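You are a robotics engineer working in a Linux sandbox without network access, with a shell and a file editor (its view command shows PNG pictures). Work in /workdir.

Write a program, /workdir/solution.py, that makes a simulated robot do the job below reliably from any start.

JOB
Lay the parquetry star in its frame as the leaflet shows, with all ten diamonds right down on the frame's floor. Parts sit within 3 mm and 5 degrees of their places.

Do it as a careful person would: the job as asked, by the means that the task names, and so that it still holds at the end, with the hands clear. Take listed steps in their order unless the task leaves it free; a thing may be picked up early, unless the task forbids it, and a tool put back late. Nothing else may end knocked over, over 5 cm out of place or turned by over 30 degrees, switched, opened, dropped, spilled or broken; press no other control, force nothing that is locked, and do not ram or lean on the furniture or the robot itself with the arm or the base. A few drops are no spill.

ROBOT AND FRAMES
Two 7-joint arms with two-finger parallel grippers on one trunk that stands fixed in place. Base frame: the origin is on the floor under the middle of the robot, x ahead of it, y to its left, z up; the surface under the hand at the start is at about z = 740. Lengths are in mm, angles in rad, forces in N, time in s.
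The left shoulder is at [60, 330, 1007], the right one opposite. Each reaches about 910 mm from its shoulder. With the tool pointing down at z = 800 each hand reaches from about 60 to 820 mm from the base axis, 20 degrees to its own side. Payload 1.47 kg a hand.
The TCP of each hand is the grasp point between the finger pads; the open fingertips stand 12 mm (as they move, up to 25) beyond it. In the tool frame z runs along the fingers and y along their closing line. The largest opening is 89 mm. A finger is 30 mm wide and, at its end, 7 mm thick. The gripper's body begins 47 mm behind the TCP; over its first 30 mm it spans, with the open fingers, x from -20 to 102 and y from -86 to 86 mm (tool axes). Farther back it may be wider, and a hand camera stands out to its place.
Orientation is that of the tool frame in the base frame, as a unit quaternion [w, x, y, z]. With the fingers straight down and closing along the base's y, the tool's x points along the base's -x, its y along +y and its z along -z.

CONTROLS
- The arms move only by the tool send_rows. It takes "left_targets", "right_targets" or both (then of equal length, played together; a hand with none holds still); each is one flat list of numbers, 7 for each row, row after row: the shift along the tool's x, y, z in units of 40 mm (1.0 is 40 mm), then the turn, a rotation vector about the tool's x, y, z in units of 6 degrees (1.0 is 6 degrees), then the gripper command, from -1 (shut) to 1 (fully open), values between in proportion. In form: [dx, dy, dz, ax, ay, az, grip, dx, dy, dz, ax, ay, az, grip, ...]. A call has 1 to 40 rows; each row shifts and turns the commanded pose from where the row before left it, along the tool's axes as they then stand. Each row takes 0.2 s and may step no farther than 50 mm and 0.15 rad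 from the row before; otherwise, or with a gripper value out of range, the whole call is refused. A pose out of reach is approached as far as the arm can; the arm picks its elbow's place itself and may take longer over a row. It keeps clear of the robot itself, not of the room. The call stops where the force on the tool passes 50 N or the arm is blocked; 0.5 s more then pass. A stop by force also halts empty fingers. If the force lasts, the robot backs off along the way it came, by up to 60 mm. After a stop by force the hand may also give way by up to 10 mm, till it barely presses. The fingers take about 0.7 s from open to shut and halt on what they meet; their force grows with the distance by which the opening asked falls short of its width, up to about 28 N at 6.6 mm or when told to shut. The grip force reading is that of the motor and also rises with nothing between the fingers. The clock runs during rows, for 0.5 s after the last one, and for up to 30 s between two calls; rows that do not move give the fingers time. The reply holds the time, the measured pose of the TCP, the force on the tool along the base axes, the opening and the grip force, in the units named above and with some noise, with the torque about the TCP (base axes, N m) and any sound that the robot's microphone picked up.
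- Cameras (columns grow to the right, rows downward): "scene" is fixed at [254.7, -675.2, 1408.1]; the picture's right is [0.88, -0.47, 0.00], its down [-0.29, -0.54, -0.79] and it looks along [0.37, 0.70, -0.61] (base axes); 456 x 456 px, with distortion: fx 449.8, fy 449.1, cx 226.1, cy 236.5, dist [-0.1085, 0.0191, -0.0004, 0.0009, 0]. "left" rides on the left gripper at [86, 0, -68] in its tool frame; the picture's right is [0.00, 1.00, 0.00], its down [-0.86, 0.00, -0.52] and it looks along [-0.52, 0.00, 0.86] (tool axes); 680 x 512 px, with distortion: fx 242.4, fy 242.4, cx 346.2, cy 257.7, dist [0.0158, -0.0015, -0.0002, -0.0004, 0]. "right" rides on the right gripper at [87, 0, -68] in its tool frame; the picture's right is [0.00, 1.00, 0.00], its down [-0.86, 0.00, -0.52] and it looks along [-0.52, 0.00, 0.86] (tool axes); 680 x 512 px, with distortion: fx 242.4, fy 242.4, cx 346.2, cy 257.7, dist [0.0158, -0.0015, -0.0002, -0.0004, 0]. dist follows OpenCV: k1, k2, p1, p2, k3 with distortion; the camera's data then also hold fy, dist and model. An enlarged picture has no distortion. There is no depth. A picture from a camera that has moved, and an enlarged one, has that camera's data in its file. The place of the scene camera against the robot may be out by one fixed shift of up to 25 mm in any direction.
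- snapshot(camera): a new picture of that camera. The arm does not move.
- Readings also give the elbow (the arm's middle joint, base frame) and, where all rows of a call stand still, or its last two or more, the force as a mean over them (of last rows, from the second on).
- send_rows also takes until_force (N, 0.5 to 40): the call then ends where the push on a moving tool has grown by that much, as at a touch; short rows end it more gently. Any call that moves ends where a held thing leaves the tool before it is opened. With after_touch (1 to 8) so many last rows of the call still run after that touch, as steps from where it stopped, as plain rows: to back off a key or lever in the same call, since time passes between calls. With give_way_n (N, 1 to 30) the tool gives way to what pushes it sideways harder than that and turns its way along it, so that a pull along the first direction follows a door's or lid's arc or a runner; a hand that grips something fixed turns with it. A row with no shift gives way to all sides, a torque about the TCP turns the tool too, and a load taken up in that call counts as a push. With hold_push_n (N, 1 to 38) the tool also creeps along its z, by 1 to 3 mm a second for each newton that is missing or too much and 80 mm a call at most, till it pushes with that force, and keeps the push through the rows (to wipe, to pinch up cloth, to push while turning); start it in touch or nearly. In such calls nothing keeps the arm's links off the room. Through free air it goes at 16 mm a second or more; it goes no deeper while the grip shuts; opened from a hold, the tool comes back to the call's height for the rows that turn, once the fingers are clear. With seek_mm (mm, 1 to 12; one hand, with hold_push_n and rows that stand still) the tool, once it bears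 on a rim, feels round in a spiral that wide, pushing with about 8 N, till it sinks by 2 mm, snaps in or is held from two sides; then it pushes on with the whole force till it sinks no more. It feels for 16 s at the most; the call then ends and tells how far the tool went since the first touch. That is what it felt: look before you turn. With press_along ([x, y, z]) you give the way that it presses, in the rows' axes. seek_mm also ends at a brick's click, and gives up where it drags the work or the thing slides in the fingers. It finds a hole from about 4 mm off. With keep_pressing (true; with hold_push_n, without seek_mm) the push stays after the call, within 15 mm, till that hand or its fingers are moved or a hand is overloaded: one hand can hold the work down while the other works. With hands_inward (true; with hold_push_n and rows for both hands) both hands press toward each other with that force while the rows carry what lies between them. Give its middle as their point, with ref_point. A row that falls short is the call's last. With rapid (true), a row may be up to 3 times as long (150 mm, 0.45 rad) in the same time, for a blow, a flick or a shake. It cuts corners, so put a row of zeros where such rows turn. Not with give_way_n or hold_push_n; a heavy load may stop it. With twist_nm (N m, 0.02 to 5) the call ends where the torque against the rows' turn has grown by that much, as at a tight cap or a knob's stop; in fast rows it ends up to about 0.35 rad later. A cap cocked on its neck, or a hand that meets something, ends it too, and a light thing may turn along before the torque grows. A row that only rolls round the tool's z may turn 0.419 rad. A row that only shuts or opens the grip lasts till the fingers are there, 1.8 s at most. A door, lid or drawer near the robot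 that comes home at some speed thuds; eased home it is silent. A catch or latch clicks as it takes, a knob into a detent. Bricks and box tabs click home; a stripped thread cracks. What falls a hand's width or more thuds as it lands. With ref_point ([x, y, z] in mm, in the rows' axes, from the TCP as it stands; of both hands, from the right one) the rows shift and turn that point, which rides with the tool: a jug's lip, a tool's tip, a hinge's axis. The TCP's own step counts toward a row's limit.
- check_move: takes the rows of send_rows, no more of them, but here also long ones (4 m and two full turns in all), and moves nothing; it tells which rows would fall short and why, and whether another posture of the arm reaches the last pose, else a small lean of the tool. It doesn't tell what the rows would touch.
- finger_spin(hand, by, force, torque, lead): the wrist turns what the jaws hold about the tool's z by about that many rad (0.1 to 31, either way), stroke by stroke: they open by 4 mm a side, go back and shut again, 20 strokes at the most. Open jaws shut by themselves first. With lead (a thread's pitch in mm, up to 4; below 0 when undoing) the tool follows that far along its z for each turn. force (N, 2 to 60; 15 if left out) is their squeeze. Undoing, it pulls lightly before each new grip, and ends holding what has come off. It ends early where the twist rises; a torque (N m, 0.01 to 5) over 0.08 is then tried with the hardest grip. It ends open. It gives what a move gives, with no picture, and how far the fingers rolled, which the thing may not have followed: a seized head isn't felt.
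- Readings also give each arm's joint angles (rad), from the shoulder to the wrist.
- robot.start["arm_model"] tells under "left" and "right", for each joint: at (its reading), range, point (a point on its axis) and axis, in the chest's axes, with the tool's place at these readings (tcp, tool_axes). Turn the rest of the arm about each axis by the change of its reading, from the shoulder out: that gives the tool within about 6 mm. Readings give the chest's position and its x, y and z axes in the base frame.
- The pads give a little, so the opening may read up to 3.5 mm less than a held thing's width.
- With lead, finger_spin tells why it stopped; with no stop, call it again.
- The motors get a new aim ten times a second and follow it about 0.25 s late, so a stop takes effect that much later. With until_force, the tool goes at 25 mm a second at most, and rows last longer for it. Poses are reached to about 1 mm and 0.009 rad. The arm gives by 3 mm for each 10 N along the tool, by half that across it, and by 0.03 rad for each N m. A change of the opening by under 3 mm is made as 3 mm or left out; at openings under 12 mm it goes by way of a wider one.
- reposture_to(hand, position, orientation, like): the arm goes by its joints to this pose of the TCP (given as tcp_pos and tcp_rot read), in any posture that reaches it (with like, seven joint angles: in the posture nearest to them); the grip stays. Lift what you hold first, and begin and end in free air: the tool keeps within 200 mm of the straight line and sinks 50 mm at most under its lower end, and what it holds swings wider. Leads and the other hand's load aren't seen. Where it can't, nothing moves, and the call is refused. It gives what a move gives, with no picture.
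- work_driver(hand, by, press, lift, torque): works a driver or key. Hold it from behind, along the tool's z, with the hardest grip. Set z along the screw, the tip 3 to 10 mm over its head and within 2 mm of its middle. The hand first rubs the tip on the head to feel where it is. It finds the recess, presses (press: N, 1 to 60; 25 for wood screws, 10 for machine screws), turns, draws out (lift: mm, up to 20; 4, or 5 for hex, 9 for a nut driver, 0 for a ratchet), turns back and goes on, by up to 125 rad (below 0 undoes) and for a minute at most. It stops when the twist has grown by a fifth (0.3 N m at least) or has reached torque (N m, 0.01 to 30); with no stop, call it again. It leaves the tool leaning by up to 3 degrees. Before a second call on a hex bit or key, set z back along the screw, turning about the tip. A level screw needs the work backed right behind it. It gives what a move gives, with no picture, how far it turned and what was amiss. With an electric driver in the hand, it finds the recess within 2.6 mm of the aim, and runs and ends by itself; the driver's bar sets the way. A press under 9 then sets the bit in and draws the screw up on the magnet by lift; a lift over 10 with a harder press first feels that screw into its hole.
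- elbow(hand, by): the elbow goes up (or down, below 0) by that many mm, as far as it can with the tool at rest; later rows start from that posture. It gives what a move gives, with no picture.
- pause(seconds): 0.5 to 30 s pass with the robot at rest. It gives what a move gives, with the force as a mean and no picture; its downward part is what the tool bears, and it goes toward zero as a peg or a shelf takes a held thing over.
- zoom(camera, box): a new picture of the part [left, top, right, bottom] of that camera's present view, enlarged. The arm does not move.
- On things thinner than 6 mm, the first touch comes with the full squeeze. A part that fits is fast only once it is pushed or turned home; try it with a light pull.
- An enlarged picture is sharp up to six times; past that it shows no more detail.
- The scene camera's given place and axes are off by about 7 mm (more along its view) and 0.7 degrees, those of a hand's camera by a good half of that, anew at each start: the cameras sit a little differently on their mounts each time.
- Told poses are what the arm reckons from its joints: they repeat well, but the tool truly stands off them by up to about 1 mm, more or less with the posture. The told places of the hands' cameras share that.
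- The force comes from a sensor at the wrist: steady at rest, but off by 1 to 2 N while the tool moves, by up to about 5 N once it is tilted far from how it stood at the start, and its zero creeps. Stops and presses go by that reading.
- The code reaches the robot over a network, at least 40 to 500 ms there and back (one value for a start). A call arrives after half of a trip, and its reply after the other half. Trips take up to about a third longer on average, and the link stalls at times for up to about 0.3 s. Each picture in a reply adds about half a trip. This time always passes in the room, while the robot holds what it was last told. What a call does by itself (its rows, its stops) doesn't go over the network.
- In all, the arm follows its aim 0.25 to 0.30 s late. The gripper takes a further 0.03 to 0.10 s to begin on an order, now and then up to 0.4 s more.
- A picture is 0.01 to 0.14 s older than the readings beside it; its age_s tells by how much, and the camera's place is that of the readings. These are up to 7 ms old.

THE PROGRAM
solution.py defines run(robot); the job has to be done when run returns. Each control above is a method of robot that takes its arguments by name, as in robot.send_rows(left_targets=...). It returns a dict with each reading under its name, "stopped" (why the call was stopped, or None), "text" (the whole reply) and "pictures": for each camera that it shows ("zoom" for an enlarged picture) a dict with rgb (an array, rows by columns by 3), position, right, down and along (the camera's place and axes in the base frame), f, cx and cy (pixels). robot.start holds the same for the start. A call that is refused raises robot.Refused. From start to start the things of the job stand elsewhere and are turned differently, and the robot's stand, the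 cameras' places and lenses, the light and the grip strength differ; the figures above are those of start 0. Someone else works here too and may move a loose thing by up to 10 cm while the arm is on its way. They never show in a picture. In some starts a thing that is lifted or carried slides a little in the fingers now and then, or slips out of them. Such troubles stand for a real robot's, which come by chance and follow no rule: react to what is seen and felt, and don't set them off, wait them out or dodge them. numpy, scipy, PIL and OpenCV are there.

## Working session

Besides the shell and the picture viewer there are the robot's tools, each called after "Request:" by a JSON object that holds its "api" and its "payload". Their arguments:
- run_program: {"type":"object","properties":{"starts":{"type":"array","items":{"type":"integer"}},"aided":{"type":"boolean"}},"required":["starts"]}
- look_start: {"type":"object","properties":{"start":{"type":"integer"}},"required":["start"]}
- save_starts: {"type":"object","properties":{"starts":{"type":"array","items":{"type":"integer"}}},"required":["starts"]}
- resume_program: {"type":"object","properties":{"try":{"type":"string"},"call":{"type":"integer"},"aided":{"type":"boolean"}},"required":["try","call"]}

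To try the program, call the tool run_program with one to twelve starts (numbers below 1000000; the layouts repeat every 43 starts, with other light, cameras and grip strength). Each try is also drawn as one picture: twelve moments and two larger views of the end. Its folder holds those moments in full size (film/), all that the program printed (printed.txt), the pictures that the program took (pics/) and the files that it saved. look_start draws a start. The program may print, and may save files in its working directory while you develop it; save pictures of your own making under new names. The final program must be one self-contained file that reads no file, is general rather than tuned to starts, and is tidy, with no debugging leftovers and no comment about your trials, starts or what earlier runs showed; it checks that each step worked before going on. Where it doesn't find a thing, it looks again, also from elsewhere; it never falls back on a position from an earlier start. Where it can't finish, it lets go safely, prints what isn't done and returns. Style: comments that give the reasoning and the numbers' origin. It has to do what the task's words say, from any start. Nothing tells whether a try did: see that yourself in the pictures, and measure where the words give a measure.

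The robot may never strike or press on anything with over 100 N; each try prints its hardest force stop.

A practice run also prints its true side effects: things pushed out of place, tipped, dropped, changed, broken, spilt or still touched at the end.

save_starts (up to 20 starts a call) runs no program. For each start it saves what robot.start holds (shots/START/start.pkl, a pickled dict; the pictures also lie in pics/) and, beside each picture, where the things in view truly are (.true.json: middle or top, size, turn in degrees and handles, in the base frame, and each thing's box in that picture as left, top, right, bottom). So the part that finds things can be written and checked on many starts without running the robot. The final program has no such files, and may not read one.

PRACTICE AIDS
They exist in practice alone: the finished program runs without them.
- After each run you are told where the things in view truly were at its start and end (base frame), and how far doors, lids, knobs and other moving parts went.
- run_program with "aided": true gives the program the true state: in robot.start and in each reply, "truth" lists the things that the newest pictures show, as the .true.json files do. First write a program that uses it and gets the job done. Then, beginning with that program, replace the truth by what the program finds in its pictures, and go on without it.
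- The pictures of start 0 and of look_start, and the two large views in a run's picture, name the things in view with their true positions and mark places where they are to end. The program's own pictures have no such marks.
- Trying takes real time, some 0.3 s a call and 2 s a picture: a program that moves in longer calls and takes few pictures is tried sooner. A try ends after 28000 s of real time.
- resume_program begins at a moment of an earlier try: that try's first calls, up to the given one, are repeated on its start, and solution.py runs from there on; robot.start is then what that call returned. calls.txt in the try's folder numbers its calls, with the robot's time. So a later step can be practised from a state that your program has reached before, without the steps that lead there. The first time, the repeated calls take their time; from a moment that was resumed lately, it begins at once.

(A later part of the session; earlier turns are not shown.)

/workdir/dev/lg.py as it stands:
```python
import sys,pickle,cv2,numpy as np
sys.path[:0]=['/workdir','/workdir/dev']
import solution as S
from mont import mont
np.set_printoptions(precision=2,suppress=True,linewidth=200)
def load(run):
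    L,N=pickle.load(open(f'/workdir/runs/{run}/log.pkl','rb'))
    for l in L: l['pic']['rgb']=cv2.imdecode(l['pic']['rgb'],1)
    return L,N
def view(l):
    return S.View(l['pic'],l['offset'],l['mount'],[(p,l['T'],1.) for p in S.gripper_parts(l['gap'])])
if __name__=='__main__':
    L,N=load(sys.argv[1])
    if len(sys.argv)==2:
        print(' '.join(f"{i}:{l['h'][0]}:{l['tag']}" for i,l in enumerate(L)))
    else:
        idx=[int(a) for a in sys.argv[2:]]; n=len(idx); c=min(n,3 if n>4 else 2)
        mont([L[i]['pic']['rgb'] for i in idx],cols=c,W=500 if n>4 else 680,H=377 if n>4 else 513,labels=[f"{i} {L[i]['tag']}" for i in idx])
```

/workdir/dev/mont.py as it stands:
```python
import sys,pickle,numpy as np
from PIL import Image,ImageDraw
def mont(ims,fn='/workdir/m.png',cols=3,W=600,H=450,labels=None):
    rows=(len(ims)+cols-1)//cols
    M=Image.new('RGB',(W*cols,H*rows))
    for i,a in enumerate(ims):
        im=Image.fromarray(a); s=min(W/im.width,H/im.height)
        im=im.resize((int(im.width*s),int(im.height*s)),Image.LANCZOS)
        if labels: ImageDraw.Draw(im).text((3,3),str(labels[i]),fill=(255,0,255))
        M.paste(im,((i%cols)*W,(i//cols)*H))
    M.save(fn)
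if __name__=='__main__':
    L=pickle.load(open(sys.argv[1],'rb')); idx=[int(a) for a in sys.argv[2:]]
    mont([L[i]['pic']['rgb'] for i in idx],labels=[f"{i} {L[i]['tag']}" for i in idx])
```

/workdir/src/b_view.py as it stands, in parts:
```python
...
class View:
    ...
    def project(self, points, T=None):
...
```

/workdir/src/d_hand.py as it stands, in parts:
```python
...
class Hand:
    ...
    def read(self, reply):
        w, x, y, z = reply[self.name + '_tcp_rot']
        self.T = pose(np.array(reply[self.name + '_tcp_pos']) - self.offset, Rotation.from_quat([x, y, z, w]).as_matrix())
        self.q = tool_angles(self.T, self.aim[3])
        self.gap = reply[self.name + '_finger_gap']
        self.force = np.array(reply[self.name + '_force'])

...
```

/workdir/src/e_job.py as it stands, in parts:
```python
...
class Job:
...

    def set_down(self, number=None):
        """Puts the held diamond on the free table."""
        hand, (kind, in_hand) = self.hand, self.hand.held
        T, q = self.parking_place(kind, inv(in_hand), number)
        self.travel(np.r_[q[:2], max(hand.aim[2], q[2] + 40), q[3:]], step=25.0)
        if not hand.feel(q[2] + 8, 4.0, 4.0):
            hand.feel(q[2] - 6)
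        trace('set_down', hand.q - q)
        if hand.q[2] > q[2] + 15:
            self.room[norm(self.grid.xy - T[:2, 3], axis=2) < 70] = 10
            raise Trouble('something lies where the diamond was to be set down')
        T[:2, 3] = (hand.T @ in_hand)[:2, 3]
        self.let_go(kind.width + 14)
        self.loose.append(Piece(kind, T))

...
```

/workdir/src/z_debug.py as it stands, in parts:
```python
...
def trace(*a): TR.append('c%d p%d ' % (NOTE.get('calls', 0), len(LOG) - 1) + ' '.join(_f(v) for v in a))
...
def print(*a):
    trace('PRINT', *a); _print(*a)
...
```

Request:
{"api": "run_program", "payload": {"starts": [1,2,3,4,6,7], "aided": true}}

```text
start 1: the program ran to its end; ended at 964 s after 448 calls; force stops 0; side effects: none; picture: runs/014_start1/film.png
truly, at the start (base frame, mm): broad diamond middle [501.0, 167.0, 750.0], turned -71.0 degrees; broad diamond middle [541.0, 307.0, 750.0], turned -77.0 degrees; broad diamond middle [618.0, 218.0, 750.0], turned -85.0 degrees; broad diamond middle [725.0, 177.0, 750.0], turned -99.0 degrees; broad diamond middle [679.0, 325.0, 750.0], turned -86.0 degrees; slim diamond middle [485.0, -160.0, 750.0], turned -91.0 degrees; slim diamond middle [402.0, -285.0, 750.0], turned -172.0 degrees; slim diamond middle [562.0, -265.0, 750.0], turned -49.0 degrees; slim diamond middle [677.0, -182.0, 750.0], turned -96.0 degrees; slim diamond middle [701.0, -250.0, 750.0], turned -79.0 degrees; brass finial middle [488.0, 540.0, 895.0], turned -180.0 degrees; top rail middle [600.0, 540.0, 868.0], turned 180.0 degrees; brass finial middle [712.0, 540.0, 895.0], turned -180.0 degrees; spindle middle [578.0, 540.0, 816.0], turned 180.0 degrees; spindle middle [534.0, 540.0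, 816.0], turned -180.0 degrees; spindle middle [622.0, 540.0, 816.0], turned 180.0 degrees
truly, at the end (base frame, mm): broad diamond middle [618.0, -24.0, 761.0], turned -126.0 degrees; broad diamond middle [618.0, 23.0, 761.0], turned -54.0 degrees; broad diamond middle [573.0, 39.0, 761.0], turned -162.0 degrees; broad diamond middle [573.0, -38.0, 761.0], turned -18.0 degrees; broad diamond middle [545.0, 1.0, 761.0], turned -90.0 degrees; slim diamond middle [651.0, 0.0, 761.0], turned 180.0 degrees; slim diamond middle [533.0, -38.0, 761.0], turned -144.0 degrees; slim diamond middle [532.0, 39.0, 761.0], turned -36.0 degrees; slim diamond middle [605.0, 63.0, 761.0], turned -108.0 degrees; slim diamond middle [605.0, -62.0, 761.0], turned -72.0 degrees; brass finial middle [488.0, 540.0, 895.0], turned -180.0 degrees; drawer front middle [535.0, -415.0, 808.0], turned 0.0 degrees; spindle middle [534.0, 540.0, 816.0], turned -180.0 degrees; divider middle [595.0, -415.0, 800.0], turned 0.0 degrees; top rail middle [600.0, 540.0, 868.0], turned 180.0 degrees; spindle middle [578.0, 540.0, 816.0], turned 180.0 degrees
Trying again: the diamond slipped out of the fingers
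Trying again: the diamond slipped out of the fingers
Trying again: the diamond slipped out of the fingers
Trying again: the diamond slipped out of the fingers
Trying again: the diamond slipped out of the fingers
Trying again: the diamond has slid in the fingers
Trying again: the diamond slipped out of the fingers
Trying again: the diamond slipped out of the fingers
Trying again: the diamond slipped out of the fingers
The star is laid.

start 2: the program ran to its end; ended at 853 s after 411 calls; force stops 0; side effects: none; picture: runs/014_start2/film.png
truly, at the start (base frame, mm): broad diamond middle [473.0, 123.0, 750.0], turned -83.0 degrees; broad diamond middle [424.0, 231.0, 750.0], turned -121.0 degrees; broad diamond middle [581.0, 147.0, 750.0], turned -105.0 degrees; broad diamond middle [712.0, 133.0, 750.0], turned -100.0 degrees; broad diamond middle [683.0, 259.0, 750.0], turned -114.0 degrees; slim diamond middle [495.0, -235.0, 750.0], turned -83.0 degrees; slim diamond middle [502.0, -320.0, 750.0], turned -108.0 degrees; slim diamond middle [625.0, -278.0, 750.0], turned -86.0 degrees; slim diamond middle [685.0, -224.0, 750.0], turned -104.0 degrees; slim diamond middle [682.0, -369.0, 750.0], turned -102.0 degrees; brass finial middle [488.0, 490.0, 895.0], turned -180.0 degrees; top rail middle [600.0, 490.0, 868.0], turned 180.0 degrees; ten-sided frame middle [585.0, -50.0, 752.0], turned -90.0 degrees; spindle middle [534.0, 490.0, 816.0], turned -180.0 degrees; spindle middle [578.0, 490.0, 816.0], turned 180.0 degrees; spindle middle [622.0, 490.0, 816.0], turned 180.0 degrees
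truly, at the end (base frame, mm): broad diamond middle [618.0, -26.0, 761.0], turned -54.0 degrees; broad diamond middle [618.0, -73.0, 761.0], turned -126.0 degrees; broad diamond middle [573.0, -12.0, 761.0], turned -162.0 degrees; broad diamond middle [574.0, -89.0, 761.0], turned -18.0 degrees; broad diamond middle [545.0, -50.0, 761.0], turned -90.0 degrees; slim diamond middle [708.0, -8.0, 756.0], turned -153.0 degrees; slim diamond middle [533.0, -12.0, 761.0], turned -36.0 degrees; slim diamond middle [650.0, -50.0, 761.0], turned -180.0 degrees; slim diamond middle [606.0, 13.0, 761.0], turned -108.0 degrees; slim diamond middle [682.0, -369.0, 750.0], turned -102.0 degrees; brass finial middle [488.0, 490.0, 895.0], turned -180.0 degrees; spindle middle [534.0, 490.0, 816.0], turned -180.0 degrees; drawer front middle [535.0, -465.0, 808.0], turned 0.0 degrees; top rail middle [600.0, 490.0, 868.0], turned 180.0 degrees; spindle middle [578.0, 490.0, 816.0], turned 180.0 degrees; divider middle [595.0, -465.0, 800.0], turned 0.0 degrees
Trying again: the diamond slipped out of the fingers
Trying again: the diamond slipped out of the fingers
Trying again: the diamond slipped out of the fingers
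Trying again: the diamond slipped out of the fingers
Trying again: the diamond slipped out of the fingers
Trying again: the diamond has slid in the fingers
Trying again: a slim diamond is not where it was seen
Trying again: the fingers did not close on the sides of the diamond
Trying again: a slim diamond is not where it was seen
Trying again: a slim diamond is not where it was seen
Trying again: a slim diamond is not where it was seen
Trying again: a slim diamond is not where it was seen
Trying again: a slim diamond is not where it was seen
Trying again: the fingers did not close on the sides of the diamond
Trying again: a slim diamond is not where it was seen
Trying again: a slim diamond is not where it was seen
Trying again: a slim diamond is not where it was seen
Trying again: a slim diamond is not where it was seen
Trying again: a slim diamond is not where it was seen
Trying again: a slim diamond is not where it was seen
Trying again: a slim diamond is not where it was seen
Trying again: a slim diamond is not where it was seen
Trying again: a slim diamond is not where it was seen
Not done: no diamond lies true in places [9, 10].

start 3: the program ran to its end; ended at 1392 s after 567 calls; force stops 0; side effects: none; picture: runs/014_start3/film.png
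truly, at the start (base frame, mm): broad diamond middle [529.0, 231.0, 750.0], turned -75.0 degrees; broad diamond middle [589.0, 370.0, 750.0], turned -84.0 degrees; broad diamond middle [662.0, 280.0, 750.0], turned -68.0 degrees; broad diamond middle [773.0, 217.0, 750.0], turned -97.0 degrees; broad diamond middle [703.0, 381.0, 750.0], turned -63.0 degrees; slim diamond middle [594.0, -123.0, 750.0], turned -95.0 degrees; slim diamond middle [618.0, -267.0, 750.0], turned -76.0 degrees; slim diamond middle [657.0, -181.0, 750.0], turned -87.0 degrees; slim diamond middle [738.0, -112.0, 750.0], turned -104.0 degrees; slim diamond middle [742.0, -236.0, 750.0], turned -98.0 degrees; brass finial middle [538.0, 590.0, 895.0], turned -180.0 degrees; top rail middle [650.0, 590.0, 868.0], turned 180.0 degrees; spindle middle [584.0, 590.0, 816.0], turned -180.0 degrees; spindle middle [628.0, 590.0, 816.0], turned 180.0 degrees; spindle middle [672.0, 590.0, 816.0], turned 180.0 degrees; brass finial middle [762.0, 590.0, 895.0], turned -180.0 degrees
truly, at the end (base frame, mm): broad diamond middle [668.0, 25.0, 761.0], turned -127.0 degrees; broad diamond middle [623.0, 11.0, 761.0], turned -19.0 degrees; broad diamond middle [624.0, 88.0, 761.0], turned 17.0 degrees; broad diamond middle [596.0, 50.0, 761.0], turned -91.0 degrees; broad diamond middle [669.0, 73.0, 761.0], turned -55.0 degrees; slim diamond middle [701.0, 49.0, 761.0], turned 180.0 degrees; slim diamond middle [583.0, 12.0, 761.0], turned -145.0 degrees; slim diamond middle [583.0, 88.0, 761.0], turned -38.0 degrees; slim diamond middle [656.0, 112.0, 761.0], turned -108.0 degrees; slim diamond middle [569.0, -49.0, 757.0], turned 144.0 degrees; drawer front middle [585.0, -365.0, 808.0],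 turned 0.0 degrees; brass finial middle [538.0, 590.0, 895.0], turned -180.0 degrees; divider middle [645.0, -365.0, 800.0], turned 0.0 degrees; spindle middle [584.0, 590.0, 816.0], turned -180.0 degrees; divider middle [695.0, -365.0, 800.0], turned 0.0 degrees; top rail middle [650.0, 590.0, 868.0], turned 180.0 degrees
Trying again: the diamond has slid in the fingers
Trying again: the diamond slipped out of the fingers
Trying again: the diamond slipped out of the fingers
Trying again: the diamond slipped out of the fingers
Trying again: the diamond slipped out of the fingers
Trying again: the diamond slipped out of the fingers
Trying again: the diamond slipped out of the fingers
Trying again: no slim diamond can be taken
Trying again: no slim diamond can be taken
Trying again: a slim diamond is not where it was seen
Trying again: a slim diamond is not where it was seen
Trying again: a slim diamond is not where it was seen
Trying again: no broad diamond can be taken
Trying again: a slim diamond is not where it was seen
Trying again: a slim diamond is not where it was seen
Trying again: a slim diamond is not where it was seen
Trying again: a slim diamond is not where it was seen
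Trying again: a slim diamond is not where it was seen
Trying again: no broad diamond can be taken
Trying again: a slim diamond is not where it was seen
Trying again: no broad diamond can be taken
Trying again: no broad diamond can be taken
Not done: no diamond lies true in places [2, 10].

start 4: the program ran to its end; ended at 847 s after 400 calls; force stops 0; side effects: none; picture: runs/014_start4/film.png
truly, at the start (base frame, mm): broad diamond middle [461.0, 122.0, 750.0], turned -82.0 degrees; broad diamond middle [664.0, 328.0, 750.0], turned 175.0 degrees; broad diamond middle [662.0, 217.0, 750.0], turned -87.0 degrees; broad diamond middle [778.0, 176.0, 750.0], turned -106.0 degrees; broad diamond middle [763.0, 308.0, 750.0], turned -99.0 degrees; slim diamond middle [536.0, -190.0, 750.0], turned -107.0 degrees; slim diamond middle [643.0, -323.0, 750.0], turned -80.0 degrees; slim diamond middle [663.0, -167.0, 750.0], turned -88.0 degrees; slim diamond middle [770.0, -180.0, 750.0], turned -99.0 degrees; slim diamond middle [738.0, -253.0, 750.0], turned -82.0 degrees; brass finial middle [538.0, 540.0, 895.0], turned -180.0 degrees; drawer front middle [585.0, -415.0, 808.0], turned 0.0 degrees; spindle middle [584.0, 540.0, 816.0], turned -180.0 degrees; divider middle [645.0, -415.0, 800.0], turned 0.0 degrees; top rail middle [650.0, 540.0, 868.0], turned 180.0 degrees; spindle middle [628.0, 540.0, 816.0], turned 180.0 degrees
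truly, at the end (base frame, mm): broad diamond middle [669.0, -24.0, 761.0], turned -125.0 degrees; broad diamond middle [624.0, 38.0, 761.0], turned -161.0 degrees; broad diamond middle [669.0, 23.0, 761.0], turned -53.0 degrees; broad diamond middle [623.0, -38.0, 761.0], turned -17.0 degrees; broad diamond middle [596.0, 0.0, 761.0], turned -89.0 degrees; slim diamond middle [702.0, 1.0, 761.0], turned 180.0 degrees; slim diamond middle [643.0, -323.0, 750.0], turned -80.0 degrees; slim diamond middle [659.0, 62.0, 767.0], turned -106.0 degrees; slim diamond middle [770.0, -180.0, 750.0], turned -99.0 degrees; slim diamond middle [738.0, -253.0, 750.0], turned -82.0 degrees; brass finial middle [538.0, 540.0, 895.0], turned -180.0 degrees; drawer front middle [585.0, -415.0, 808.0], turned 0.0 degrees; spindle middle [584.0, 540.0, 816.0], turned -180.0 degrees; divider middle [645.0, -415.0, 800.0], turned 0.0 degrees; top rail middle [650.0, 540.0, 868.0], turned 180.0 degrees; spindle middle [628.0, 540.0, 816.0], turned 180.0 degrees
Trying again: the diamond slipped out of the fingers
Trying again: a broad diamond is not where it was seen
Trying again: the diamond slipped out of the fingers
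Trying again: the diamond has slid in the fingers
Trying again: the diamond slipped out of the fingers
Trying again: the slim diamond is not down on the floor of the frame
Trying again: the slim diamond is not down on the floor of the frame
Trying again: the slim diamond is not down on the floor of the frame
Trying again: the slim diamond is not down on the floor of the frame
Trying again: no slim diamond can be taken
Trying again: no slim diamond can be taken
Trying again: no slim diamond can be taken
Trying again: no slim diamond can be taken
Trying again: no slim diamond can be taken
Trying again: no slim diamond can be taken
Trying again: no slim diamond can be taken
Trying again: no slim diamond can be taken
Trying again: no slim diamond can be taken
Trying again: no slim diamond can be taken
Not done: no diamond lies true in places [7, 8, 9, 10].

start 6: the program ran to its end; ended at 912 s after 517 calls; force stops 0; side effects: none; picture: runs/014_start6/film.png
truly, at the start (base frame, mm): broad diamond middle [522.0, 244.0, 750.0], turned -92.0 degrees; broad diamond middle [525.0, 344.0, 750.0], turned -102.0 degrees; broad diamond middle [648.0, 330.0, 750.0], turned -64.0 degrees; broad diamond middle [715.0, 231.0, 750.0], turned -91.0 degrees; broad diamond middle [770.0, 341.0, 750.0], turned -92.0 degrees; slim diamond middle [563.0, -151.0, 750.0], turned -70.0 degrees; slim diamond middle [633.0, -257.0, 750.0], turned -115.0 degrees; slim diamond middle [738.0, -178.0, 750.0], turned -86.0 degrees; slim diamond middle [755.0, -99.0, 750.0], turned -74.0 degrees; slim diamond middle [770.0, -225.0, 750.0], turned -83.0 degrees; drawer front middle [585.0, -365.0, 808.0], turned 0.0 degrees; divider middle [645.0, -365.0, 800.0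], turned 0.0 degrees; ten-sided frame middle [635.0, 50.0, 752.0], turned -90.0 degrees; brass finial middle [538.0, 590.0, 895.0], turned -180.0 degrees; divider middle [695.0, -365.0, 800.0], turned 0.0 degrees; slotted block middle [670.0, -365.0, 755.0], turned 0.0 degrees
truly, at the end (base frame, mm): broad diamond middle [624.0, 89.0, 761.0], turned -162.0 degrees; broad diamond middle [596.0, 51.0, 761.0], turned -90.0 degrees; broad diamond middle [669.0, 26.0, 761.0], turned -126.0 degrees; broad diamond middle [669.0, 74.0, 761.0], turned -54.0 degrees; broad diamond middle [623.0, 12.0, 761.0], turned 161.0 degrees; slim diamond middle [701.0, 50.0, 761.0], turned 0.0 degrees; slim diamond middle [657.0, 112.0, 761.0], turned -108.0 degrees; slim diamond middle [583.0, 89.0, 761.0], turned 144.0 degrees; slim diamond middle [655.0, -12.0, 761.0], turned -73.0 degrees; slim diamond middle [583.0, 13.0, 761.0], turned -145.0 degrees; drawer front middle [585.0, -365.0, 808.0], turned 0.0 degrees; brass finial middle [538.0, 590.0, 895.0], turned -180.0 degrees; divider middle [645.0, -365.0, 800.0], turned 0.0 degrees; spindle middle [584.0, 590.0, 816.0], turned -180.0 degrees; divider middle [695.0, -365.0, 800.0], turned 0.0 degrees; slotted block middle [670.0, -365.0, 755.0], turned 0.0 degrees
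Trying again: the fingers did not close on the sides of the diamond
Trying again: the diamond slipped out of the fingers
Trying again: a broad diamond is not where it was seen
Trying again: the diamond slipped out of the fingers
Trying again: the diamond slipped out of the fingers
Trying again: the diamond slipped out of the fingers
Trying again: the diamond has slid in the fingers
Trying again: the diamond has slid in the fingers
Trying again: the diamond has slid in the fingers
Trying again: the diamond slipped out of the fingers
Trying again: the diamond slipped out of the fingers
The star is laid.

start 7: the program ran to its end; ended at 1125 s after 562 calls; force stops 0; side effects: none; picture: runs/014_start7/film.png
truly, at the start (base frame, mm): broad diamond middle [558.0, 127.0, 750.0], turned -78.0 degrees; broad diamond middle [569.0, 245.0, 750.0], turned -104.0 degrees; broad diamond middle [663.0, 154.0, 750.0], turned -81.0 degrees; broad diamond middle [770.0, 130.0, 750.0], turned -99.0 degrees; broad diamond middle [720.0, 255.0, 750.0], turned -99.0 degrees; slim diamond middle [571.0, -216.0, 750.0], turned -69.0 degrees; slim diamond middle [516.0, -327.0, 750.0], turned 168.0 degrees; slim diamond middle [633.0, -291.0, 750.0], turned -89.0 degrees; slim diamond middle [705.0, -222.0, 750.0], turned -108.0 degrees; slim diamond middle [749.0, -368.0, 750.0], turned 54.0 degrees; brass finial middle [538.0, 490.0, 895.0], turned -180.0 degrees; drawer front middle [585.0, -465.0, 808.0], turned 0.0 degrees; ten-sided frame middle [635.0, -50.0, 752.0], turned -90.0 degrees; spindle middle [584.0, 490.0, 816.0], turned -180.0 degrees; top rail middle [650.0, 490.0, 868.0], turned 180.0 degrees; lower drawer side middle [620.0,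 -680.0, 755.0], turned -90.0 degrees
truly, at the end (base frame, mm): broad diamond middle [623.0, -89.0, 761.0], turned -17.0 degrees; broad diamond middle [668.0, -75.0, 761.0], turned -125.0 degrees; broad diamond middle [668.0, -27.0, 761.0], turned -53.0 degrees; broad diamond middle [596.0, -49.0, 761.0], turned -89.0 degrees; broad diamond middle [623.0, -11.0, 761.0], turned 19.0 degrees; slim diamond middle [583.0, -12.0, 761.0], turned -36.0 degrees; slim diamond middle [701.0, -49.0, 761.0], turned -180.0 degrees; slim diamond middle [580.0, -88.0, 771.0], turned -143.0 degrees; slim diamond middle [656.0, 12.0, 761.0], turned -108.0 degrees; slim diamond middle [749.0, -368.0, 750.0], turned 54.0 degrees; brass finial middle [538.0, 490.0, 895.0], turned -180.0 degrees; spindle middle [584.0, 490.0, 816.0], turned -180.0 degrees; drawer front middle [585.0, -465.0, 808.0], turned 0.0 degrees; top rail middle [650.0, 490.0, 868.0], turned 180.0 degrees; spindle middle [628.0, 490.0, 816.0], turned 180.0 degrees; divider middle [645.0, -465.0, 800.0], turned 0.0 degrees
Trying again: the fingers did not close on the sides of the diamond
Trying again: the diamond slipped out of the fingers
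Trying again: the diamond slipped out of the fingers
Trying again: the diamond slipped out of the fingers
Trying again: the diamond slipped out of the fingers
Trying again: the diamond slipped out of the fingers
Trying again: the diamond slipped out of the fingers
Trying again: the diamond slipped out of the fingers
Trying again: the slim diamond is not down on the floor of the frame
Trying again: the diamond slipped out of the fingers
Trying again: the slim diamond is not down on the floor of the frame
Trying again: the slim diamond is not down on the floor of the frame
Trying again: the slim diamond is not down on the floor of the frame
Trying again: the slim diamond is not down on the floor of the frame
Trying again: no slim diamond can be taken
Trying again: no slim diamond can be taken
Trying again: no slim diamond can be taken
Trying again: no slim diamond can be taken
Trying again: no slim diamond can be taken
Trying again: no slim diamond can be taken
Trying again: no slim diamond can be taken
Trying again: no slim diamond can be taken
Trying again: no slim diamond can be taken
Trying again: no slim diamond can be taken
Not done: no diamond lies true in places [9, 10].
```

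```bash
cd /workdir; cat > dev/sm.py <<'E'
# summary of runs from their traces: python sm.py RUN [start [from_call to_call]]
import sys,glob,re
for d in sorted(glob.glob(f'/workdir/runs/{sys.argv[1]}_start'+(sys.argv[2] if len(sys.argv)>2 else '*'))):
    try: T=open(d+'/trace.txt').read().splitlines()
    except Exception: print(d,'no trace'); continue
    print('==',d.split('/')[-1],len(T))
    lo,hi=(int(sys.argv[3]),int(sys.argv[4])) if len(sys.argv)>4 else (0,9999)
    for t in T:
        w=t.split()
        if len(w)<3 or not re.match(r'c\d+',w[0]): print('   ',t[:150]); continue
        if not lo<=int(w[0][1:])<=hi: continue
        if 'slipped out' in t and 'INJECT' in last: continue
        if w[2] in ('PRINT','STOPPED','SHORT','TEXT','OFF','INJECT','coax','caught','fetch','slide','topple','flip') or (w[2]=='press' and abs(float(w[-1]))>1) or (w[2]=='set_down' and abs(float(w[5]))>2): print('  ',t.replace('PRINT Trying again:','!')[:130]); last=t
E
sed -i 's/^import sys,glob,re/import sys,glob,re\nlast=""/' dev/sm.py; python dev/sm.py 014 2 0 345; python dev/sm.py 014 4 0 370;  python dev/sm.py 014 7 0 530
```

```text
== 014_start2 1160
   c7 p0 OFF [-0.0 1.3 -2.8 0.0 0.3 -0.1]
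   c42 p9 INJECT 0 near [-2.8 -1.9] 0.58 32.00
   c49 p11 coax 0 [611.0 -76.3 761.4] 0.44 [6.4 2.6 2.4]
   c56 p11 OFF [-1.0 -0.6 -3.8 -0.0 -0.0 0.2]
   c115 p18 OFF [-1.8 0.4 -2.1 0.4 0.1 -0.3]
   c123 p19 INJECT 3 near [-0.5 -0.4] -0.27 32.00
   c130 p21 coax 3 [544.7 -50.7 760.9] 0.13 [-0.6 0.4 0.5]
   c137 p21 OFF [-0.3 0.9 -4.0 -0.0 -0.0 -0.2]
   c152 p23 INJECT 4 near [-0.5 1.7] -0.62 32.00
   c159 p25 coax 4 [572.6 -89.1 760.9] 0.02 [-0.3 0.5 0.6]
   c166 p25 OFF [-1.5 0.6 -3.9 0.0 -0.2 0.1]
   c173 p26 OFF [-1.6 0.8 -1.9 0.3 -0.3 0.3]
   c180 p27 OFF [-2.4 1.1 -0.6 0.0 -0.2 0.0]
   c186 p27 INJECT 5 far [-6.9 32.3] -12.33 32.00
   c200 p30 STOPPED stopped in row 3 (right hand): the held thing left the tool; the commanded pose is now the measured one
   c200 p30 ! the diamond slipped out of the fingers
   c217 p35 OFF [0.9 -0.6 4.2 0.2 0.4 -0.2]
   c219 p35 caught [1.6 0.4 20.3 -0.4 -0.1 -0.3]
   c221 p36 ! the diamond has slid in the fingers
   c223 p36 OFF [-0.2 -1.0 3.8 0.4 -0.2 0.7]
   c254 p40 fetch 6 right 1.64 [509.6 -294.5 789.8 -184.5 0.5 -1.6] 5.75
   c256 p41 ! a slim diamond is not where it was seen
   c285 p45 fetch 7 right 6.53 [493.3 -310.4 799.1 -41.0 2.1 -6.2] 15.35
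   c292 p46 ! the fingers did not close on the sides of the diamond
   c318 p50 fetch 8 right 25.75 [653.9 -354.6 789.7 -32.3 -19.9 -3.8] 5.44
   c320 p51 ! a slim diamond is not where it was seen
   c323 p52 fetch 8 right 13.47 [670.0 -358.4 791.1 -33.1 -7.9 0.6] 10.07
   c325 p53 ! a slim diamond is not where it was seen
   c328 p54 fetch 8 right 20.22 [685.7 -352.0 802.6 -25.2 -9.7 17.8] 37.87
   c330 p55 ! a slim diamond is not where it was seen
   c333 p56 fetch 8 right 23.57 [671.7 -358.7 794.9 -24.7 -6.5 22.1] 22.50
   c336 p57 ! a slim diamond is not where it was seen
   c339 p58 fetch 8 right 22.43 [671.3 -359.2 791.5 -172.9 7.4 -10.6] 11.45
   c341 p59 ! a slim diamond is not where it was seen
   c344 p60 fetch 8 right 29.82 [686.6 -354.1 798.0 -28.6 -2.2 15.3] 15.73
== 014_start4 807
   c39 p9 INJECT 0 far [-6.4 21.5] -28.86 32.00
   c49 p12 ! a broad diamond is not where it was seen
   c86 p17 OFF [0.2 -2.4 1.0 -0.2 -0.1 0.3]
   c121 p21 INJECT 2 far [-32.4 -60.2] -24.73 32.00
   c152 p26 coax 1 [667.8 23.0 761.0] 0.01 [-0.9 1.6 -0.6]
   c159 p26 OFF [-0.8 1.5 -4.3 0.0 0.1 -0.6]
   c164 p27 coax 1 [668.0 23.1 761.0] 0.01 [-1.1 1.5 -0.4]
   c171 p27 OFF [-0.6 1.2 -4.8 -0.0 0.1 -0.5]
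   c186 p30 ! the diamond has slid in the fingers
   c190 p30 set_down [-0.2 0.5 4.1 -0.2 0.1 -0.3]
   c271 p40 OFF [-1.6 2.1 0.3 0.1 0.2 0.1]
   c280 p41 INJECT 6 near [1.5 1.5] 4.04 32.00
   c287 p43 coax 6 [657.3 66.0 771.3] 0.03 [-2.6 -2.9 -0.6]
   c291 p43 press 6 True [-2.6 -2.9 -0.6] 10.10
   c294 p43 OFF [-0.5 -0.6 -4.7 0.0 0.0 0.0]
   c296 p43 press 6 True [0.0 0.0 0.0] 11.60
   c299 p43 OFF [-0.3 1.0 -3.1 0.0 0.0 0.0]
   c301 p43 press 6 True [0.0 0.0 0.0] 8.80
   c302 p43 ! the slim diamond is not down on the floor of the frame
   c306 p45 coax 6 [656.3 61.9 767.8] 13.06 [-1.6 1.3 -1.1]
   c310 p45 press 6 True [-1.6 1.3 -1.1] 8.30
   c313 p45 OFF [-0.1 0.1 -3.7 0.0 0.0 0.0]
   c315 p45 press 6 True [0.0 0.0 0.0] 8.30
   c318 p45 OFF [-1.3 1.4 -4.0 0.0 0.0 0.0]
   c320 p45 press 6 True [0.0 0.0 0.0] 8.00
   c321 p45 ! the slim diamond is not down on the floor of the frame
   c325 p47 coax 6 [656.0 61.9 767.4] 16.47 [-1.3 1.2 -0.3]
   c329 p47 press 6 True [-1.3 1.2 -0.3] 7.60
   c332 p47 OFF [-0.1 -0.4 -4.0 0.1 0.2 0.0]
   c334 p47 press 6 True [0.0 0.0 0.0] 7.90
   c337 p47 OFF [-1.8 1.1 -3.4 0.0 0.0 0.0]
   c339 p47 press 6 True [0.0 0.0 0.0] 7.50
   c340 p47 ! the slim diamond is not down on the floor of the frame
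   c344 p49 coax 6 [656.6 61.5 767.3] 16.17 [-2.0 1.6 -0.4]
   c348 p49 press 6 True [-2.0 1.6 -0.4] 7.80
   c351 p49 OFF [-0.9 -0.2 -4.7 0.0 -0.4 -0.3]
   c353 p49 press 6 True [0.0 0.0 0.0] 7.70
   c356 p49 OFF [-2.1 0.9 -4.0 0.0 0.0 0.0]
   c358 p49 press 6 True [0.0 0.0 0.0] 7.70
   c359 p49 ! the slim diamond is not down on the floor of the frame
   c363 p51 ! no slim diamond can be taken
   c367 p53 ! no slim diamond can be taken
== 014_start7 1394
   c37 p9 ! the fingers did not close on the sides of the diamond
   c50 p11 OFF [-1.6 -2.1 -1.2 -0.3 -0.1 -0.2]
   c52 p11 INJECT 0 low [0.4 1.1] 0 24.96
   c59 p13 coax 0 [665.8 -77.5 761.2] 0.90 [2.2 2.8 -11.0]
   c66 p13 OFF [-0.4 1.0 -4.0 0.0 0.0 0.0]
   c71 p14 coax 0 [666.9 -74.8 760.9] 0.03 [1.1 0.1 -8.6]
   c78 p14 OFF [-0.3 1.0 -3.9 0.0 0.0 0.0]
   c85 p16 coax 0 [668.0 -74.9 761.0] 0.01 [-0.0 0.3 -4.2]
   c92 p16 OFF [-0.1 0.0 -4.0 0.2 0.0 -0.2]
   c96 p16 TEXT time_s: 176.1 left_tcp_pos: [655.2, -74.6, 861.0] left_tcp_rot: [-0.055, -0.501, 0.863, -0.033] left_force: [-0.2, 0.
   c97 p16 OFF [27.0 -25.3 -54.7 68.7 7.4 0.1]
   c101 p18 coax 0 [668.1 -74.9 761.0] 0.00 [-0.1 0.2 -4.3]
   c108 p18 OFF [0.3 0.9 -3.6 0.1 -0.2 -0.0]
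   c112 p18 TEXT time_s: 202.6 left_tcp_pos: [656.1, -76.1, 861.3] left_tcp_rot: [-0.055, -0.501, 0.863, -0.037] left_force: [-0.2, 0
   c113 p18 OFF [27.7 -26.6 -55.0 68.7 7.6 0.3]
   c124 p20 INJECT 1 far [-46.8 40.4] 1.76 32.00
   c132 p22 fetch 1 left 4.45 [629.0 5.4 786.6 74.7 -1.5 -4.2] 14.11
   c142 p23 set_down [1.1 -0.5 5.1 0.0 0.1 0.3]
   c181 p28 INJECT 2 low [-2.3 1.3] 0 22.87
   c188 p30 coax 2 [623.5 -12.3 761.0] 0.18 [0.1 0.5 0.9]
   c195 p30 OFF [0.0 0.1 -3.1 0.0 0.0 -0.1]
   c232 p36 coax 0 [666.8 -76.7 760.7] 0.59 [1.2 2.0 -5.7]
   c239 p36 OFF [0.7 1.4 -4.0 0.0 -0.1 -0.1]
   c243 p36 TEXT time_s: 428.4 left_tcp_pos: [655.5, -76.2, 860.8] left_tcp_rot: [-0.055, -0.501, 0.863, -0.036] left_force: [-0.6, 0
   c244 p36 OFF [27.3 -26.9 -54.8 68.9 7.5 0.4]
   c247 p37 fetch 4 left 2.97 [480.9 162.8 769.9 53.7 2.4 -1.7] 9.75
   c257 p38 set_down [0.3 0.8 4.0 -0.4 -0.1 -0.0]
   c268 p39 INJECT 4 low [-1.9 -2.7] 0 22.77
   c275 p41 coax 4 [621.1 -89.6 764.8] 7.32 [1.5 0.9 -2.6]
   c279 p41 press 4 True [1.5 0.9 -2.6] 4.80
   c282 p41 OFF [-0.7 0.7 -3.7 0.0 0.0 0.0]
   c298 p43 INJECT 5 far [-17.4 19.3] 13.59 32.00
   c342 p49 INJECT 6 far [-6.7 -25.9] -12.49 32.00
   c374 p54 coax 0 [669.7 -75.9 761.0] 0.01 [-1.7 1.2 -0.4]
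   c381 p54 OFF [-1.4 0.8 -4.0 0.1 0.1 0.1]
   c395 p56 INJECT 7 low [-2.3 1.8] 0 27.60
   c402 p58 coax 7 [580.9 -5.9 771.4] 0.23 [2.2 -5.3 1.1]
   c406 p58 press 7 True [2.2 -5.3 1.1] 10.20
   c409 p58 OFF [-0.9 0.3 -3.6 0.0 0.0 0.0]
   c411 p58 press 7 True [0.0 0.0 0.0] 11.20
   c415 p58 press 7 True [0.0 0.0 0.0] 10.30
   c416 p58 ! the slim diamond is not down on the floor of the frame
   c420 p60 coax 7 [579.9 -9.8 771.6] 0.19 [3.3 -1.4 -0.2]
   c424 p60 press 7 True [3.3 -1.4 -0.2] 10.00
   c427 p60 OFF [0.0 -0.9 -3.7 0.0 -0.1 0.1]
   c442 p62 INJECT 8 low [-2.9 -2.6] 0 23.49
   c449 p64 coax 8 [577.2 -88.8 770.9] 0.27 [4.9 0.6 -1.1]
   c453 p64 press 8 True [4.9 0.6 -1.1] 10.10
   c456 p64 OFF [-1.4 -0.6 -4.0 0.0 0.0 0.0]
   c458 p64 press 8 True [0.0 0.0 0.0] 10.10
   c461 p64 OFF [-1.7 0.1 -4.0 -0.1 0.1 0.5]
   c463 p64 press 8 True [0.0 0.0 0.0] 9.90
   c464 p64 ! the slim diamond is not down on the floor of the frame
   c468 p66 coax 8 [577.0 -91.0 770.6] 0.18 [5.1 2.8 -2.7]
   c472 p66 press 8 True [5.1 2.8 -2.7] 10.00
   c475 p66 OFF [-1.7 -0.8 -3.4 0.0 0.1 0.6]
   c477 p66 press 8 True [0.0 0.0 0.0] 11.30
   c480 p66 OFF [-1.5 0.4 -3.0 0.0 0.0 0.0]
   c482 p66 press 8 True [0.0 0.0 0.0] 11.30
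   c483 p66 ! the slim diamond is not down on the floor of the frame
   c487 p68 coax 8 [581.3 -88.0 770.7] 25.66 [0.8 -0.3 -2.4]
   c491 p68 press 8 True [0.8 -0.3 -2.4] 10.20
   c494 p68 OFF [-1.1 -0.2 -3.8 -0.0 0.1 0.5]
   c496 p68 press 8 True [0.0 0.0 0.0] 9.40
   c499 p68 OFF [-1.8 -0.2 -3.4 0.0 0.5 0.3]
   c501 p68 press 8 True [0.0 0.0 0.0] 8.40
   c502 p68 ! the slim diamond is not down on the floor of the frame
   c506 p70 coax 8 [580.8 -87.3 770.6] 28.13 [1.3 -0.9 -2.0]
   c510 p70 press 8 True [1.3 -0.9 -2.0] 9.90
   c513 p70 OFF [-1.2 -0.6 -3.9 0.0 0.0 0.0]
   c515 p70 press 8 True [0.0 0.0 0.0] 9.10
   c518 p70 OFF [-2.0 0.4 -3.7 0.0 0.0 0.0]
   c520 p70 press 8 True [0.0 0.0 0.0] 8.00
   c521 p70 ! the slim diamond is not down on the floor of the frame
   c525 p72 ! no slim diamond can be taken
   c529 p74 ! no slim diamond can be taken
```

```bash
cd /workdir; python dev/lg.py 014_start2 | tr ' ' '\n' | sed -n '28,46p' | tr '\n' ' '; echo; python dev/sm.py 014 3 300 470 | grep -v OFF; python dev/lg.py 014_start3 | tr ' ' '\n' | sed -n '50,72p' | tr '\n' ' '; cd dev; python - <<'E'
from lg import *
L,N=load('014_start2')
print(L[43]['truth'][:12])
E
```

```text
27:r:look_again 28:r:inspect 29:r:inspect 30:r:look_again 31:r:inspect 32:r:inspect 33:r:<lambda> 34:r:look_again 35:r:lay 36:r:lay 37:r:inspect 38:r:look_again 39:r:lay 40:r:inspect 41:r:look_again 42:r:<lambda> 43:r:look_again 44:r:lay 45:r:inspect 
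== 014_start3 1482
   c320 p44 coax 2 [622.6 92.7 761.0] 0.00 [-0.3 -2.0 -0.0]
   c346 p47 INJECT 7 far [-6.2 -8.9] -7.21 32.00
   c353 p49 coax 7 [577.6 92.3 770.7] 42.37 [4.2 -1.6 0.4]
   c357 p49 press 7 True [4.2 -1.6 0.4] 12.50
   c367 p50 TEXT time_s: 773.9 left_tcp_pos: [338.7, 349.9, 1008.0] left_tcp_rot: [0.004, -0.258, 0.966, 0.001] left_force: [0.2, 0.5
   c376 p51 INJECT 8 far [-7.5 -43.5] 16.64 32.00
   c386 p54 fetch 8 right 29.60 [626.3 -259.6 769.0 -147.9 -24.1 -0.3] 0.26
   c420 p58 ! no slim diamond can be taken
   c424 p59 ! no slim diamond can be taken
   c431 p62 fetch 9 left 3.24 [577.6 88.2 797.2 70.7 0.7 3.2] 3.24
   c433 p63 ! a slim diamond is not where it was seen
   c438 p65 fetch 9 left 4.20 [577.6 88.2 797.5 35.3 -0.9 4.1] 4.20
   c440 p66 ! a slim diamond is not where it was seen
   c445 p68 fetch 9 left 10.56 [575.3 14.8 800.6 107.3 2.3 10.3] 10.90
   c447 p69 ! a slim diamond is not where it was seen
   c451 p71 coax 1 [668.1 77.5 761.5] 9.30 [-0.6 -1.4 0.2]
   c465 p73 coax 1 [668.3 76.6 762.0] 4.98 [-0.8 -0.5 -0.2]
49:r:inspect 50:r:inspect 51:r:look_again 52:r:inspect 53:r:inspect 54:r:<lambda> 55:r:look_again 56:r:look_again 57:r:lay 58:r:inspect 59:l:<lambda> 60:l:<lambda> 61:l:inspect 62:l:inspect 63:l:look_again 64:l:inspect 65:l:inspect 66:l:look_again 67:l:inspect 68:l:inspect 69:l:look_again 70:l:inspect 71:l:inspect [{'name': 'broad diamond', 'centre': [618.0, -26.0, 761.0], 'size': [58.0, 80.0, 20.0], 'yaw': -54.0, 'tilt': 0, 'foot_top_z': [751.0, 771.0]}, {'name': 'broad diamond', 'centre': [618.0, -73.0, 761.0], 'size': [58.0, 80.0, 20.0], 'yaw': -126.0, 'tilt': 0, 'foot_top_z': [751.0, 771.0]}, {'name': 'broad diamond', 'centre': [572.0, -11.0, 761.0], 'size': [58.0, 80.0, 20.0], 'yaw': -162.0, 'tilt': 0, 'foot_top_z': [751.0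, 771.0]}, {'name': 'broad diamond', 'centre': [574.0, -89.0, 761.0], 'size': [58.0, 80.0, 20.0], 'yaw': -18.0, 'tilt': 0, 'foot_top_z': [751.0, 771.0]}, {'name': 'broad diamond', 'centre': [545.0, -50.0, 761.0], 'size': [58.0, 80.0, 20.0], 'yaw': -90.0, 'tilt': 0, 'foot_top_z': [751.0, 771.0]}, {'name': 'slim diamond', 'centre': [708.0, -8.0, 756.0], 'size': [30.0, 93.0, 20.0], 'yaw': -153.0, 'tilt': 100, 'foot_top_z': [726.0, 786.0]}, {'name': 'slim diamond', 'centre': [502.0, -320.0, 750.0], 'size': [30.0, 93.0, 20.0], 'yaw': -108.0, 'tilt': 0, 'foot_top_z': [740.0, 760.0]}, {'name': 'slim diamond', 'centre': [650.0, -50.0, 761.0], 'size': [30.0, 93.0, 20.0], 'yaw': -180.0, 'tilt': 0, 'foot_top_z': [751.0, 771.0]}, {'name': 'slim diamond', 'centre': [685.0, -224.0, 750.0], 'size': [30.0, 93.0, 20.0], 'yaw': -104.0, 'tilt': 0, 'foot_top_z': [740.0, 760.0]}, {'name': 'slim diamond', 'centre': [682.0, -369.0, 750.0], 'size': [30.0, 93.0, 20.0], 'yaw': -102.0, 'tilt': 0, 'foot_top_z': [740.0, 760.0]}, {'name': 'ten-sided frame', 'centre': [585.0, -50.0, 752.0], 'size': [196.0, 206.0, 18.0], 'yaw': -90.0, 'tilt': 0, 'foot_top_z': [743.0, 761.0]}, {'name': 'brass finial', 'centre': [488.0, 490.0, 895.0], 'size': [26.0, 26.0, 40.0], 'yaw': -180.0, 'tilt': 0, 'foot_top_z': [875.0, 915.0]}]
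```

```bash
cd /workdir/dev; python - <<'E'
from lg import *
L,N=load('014_start2'); M,_=load('014_start3'); A,_=load('014_start4'); B,_=load('014_start7')
def crop(l,p,h=70):
    v=view(l); u=v.project(np.array(p,float)); s=v.f[0]/np.linalg.norm(v.eye-p)*h
    Mx=np.array([[250/s,0,250-u[0]*250/s],[0,250/s,188-u[1]*250/s]]); return cv2.warpAffine(l['pic']['rgb'],Mx,(500,377),flags=cv2.INTER_CUBIC)
for i in (31,33,35,36,37,40):
    print(i,[(t['centre'],t['tilt']) for t in L[i]['truth'] if 'slim' in t['name']])
mont([L[32]['pic']['rgb'],L[35]['pic']['rgb'],L[36]['pic']['rgb'],crop(L[40],[708,-8,756]),crop(M[52],[569,-49,757]),crop(M[53],[569,-49,757]),crop(A[48],[657,62,767]),crop(A[49],[657,62,767]),crop(B[70],[580,-88,770])],cols=3,W=500,H=377,labels='2:32 2:35 2:36 2:40 3:52 3:53 4:48 4:49 7:70'.split())
E
```

```text
31 [([670.0, -27.0, 775.0], 90), ([502.0, -320.0, 750.0], 0), ([625.0, -278.0, 750.0], 0), ([685.0, -224.0, 750.0], 0), ([682.0, -369.0, 750.0], 0)]
33 [([670.0, -27.0, 775.0], 90), ([502.0, -320.0, 750.0], 0), ([625.0, -278.0, 750.0], 0), ([685.0, -224.0, 750.0], 0), ([682.0, -369.0, 750.0], 0)]
35 [([670.0, -27.0, 775.0], 90), ([502.0, -320.0, 750.0], 0), ([651.0, -50.0, 836.0], 0), ([685.0, -224.0, 750.0], 0), ([682.0, -369.0, 750.0], 0)]
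36 [([708.0, -8.0, 756.0], 100), ([502.0, -320.0, 750.0], 0), ([652.0, -48.0, 796.0], 18), ([685.0, -224.0, 750.0], 0), ([682.0, -369.0, 750.0], 0)]
37 [([708.0, -8.0, 756.0], 100), ([502.0, -320.0, 750.0], 0), ([376.0, -13.0, 750.0], 0), ([685.0, -224.0, 750.0], 0), ([682.0, -369.0, 750.0], 0)]
40 [([708.0, -8.0, 756.0], 100), ([502.0, -320.0, 750.0], 0), ([650.0, -50.0, 761.0], 0), ([685.0, -224.0, 750.0], 0), ([682.0, -369.0, 750.0], 0)]
```

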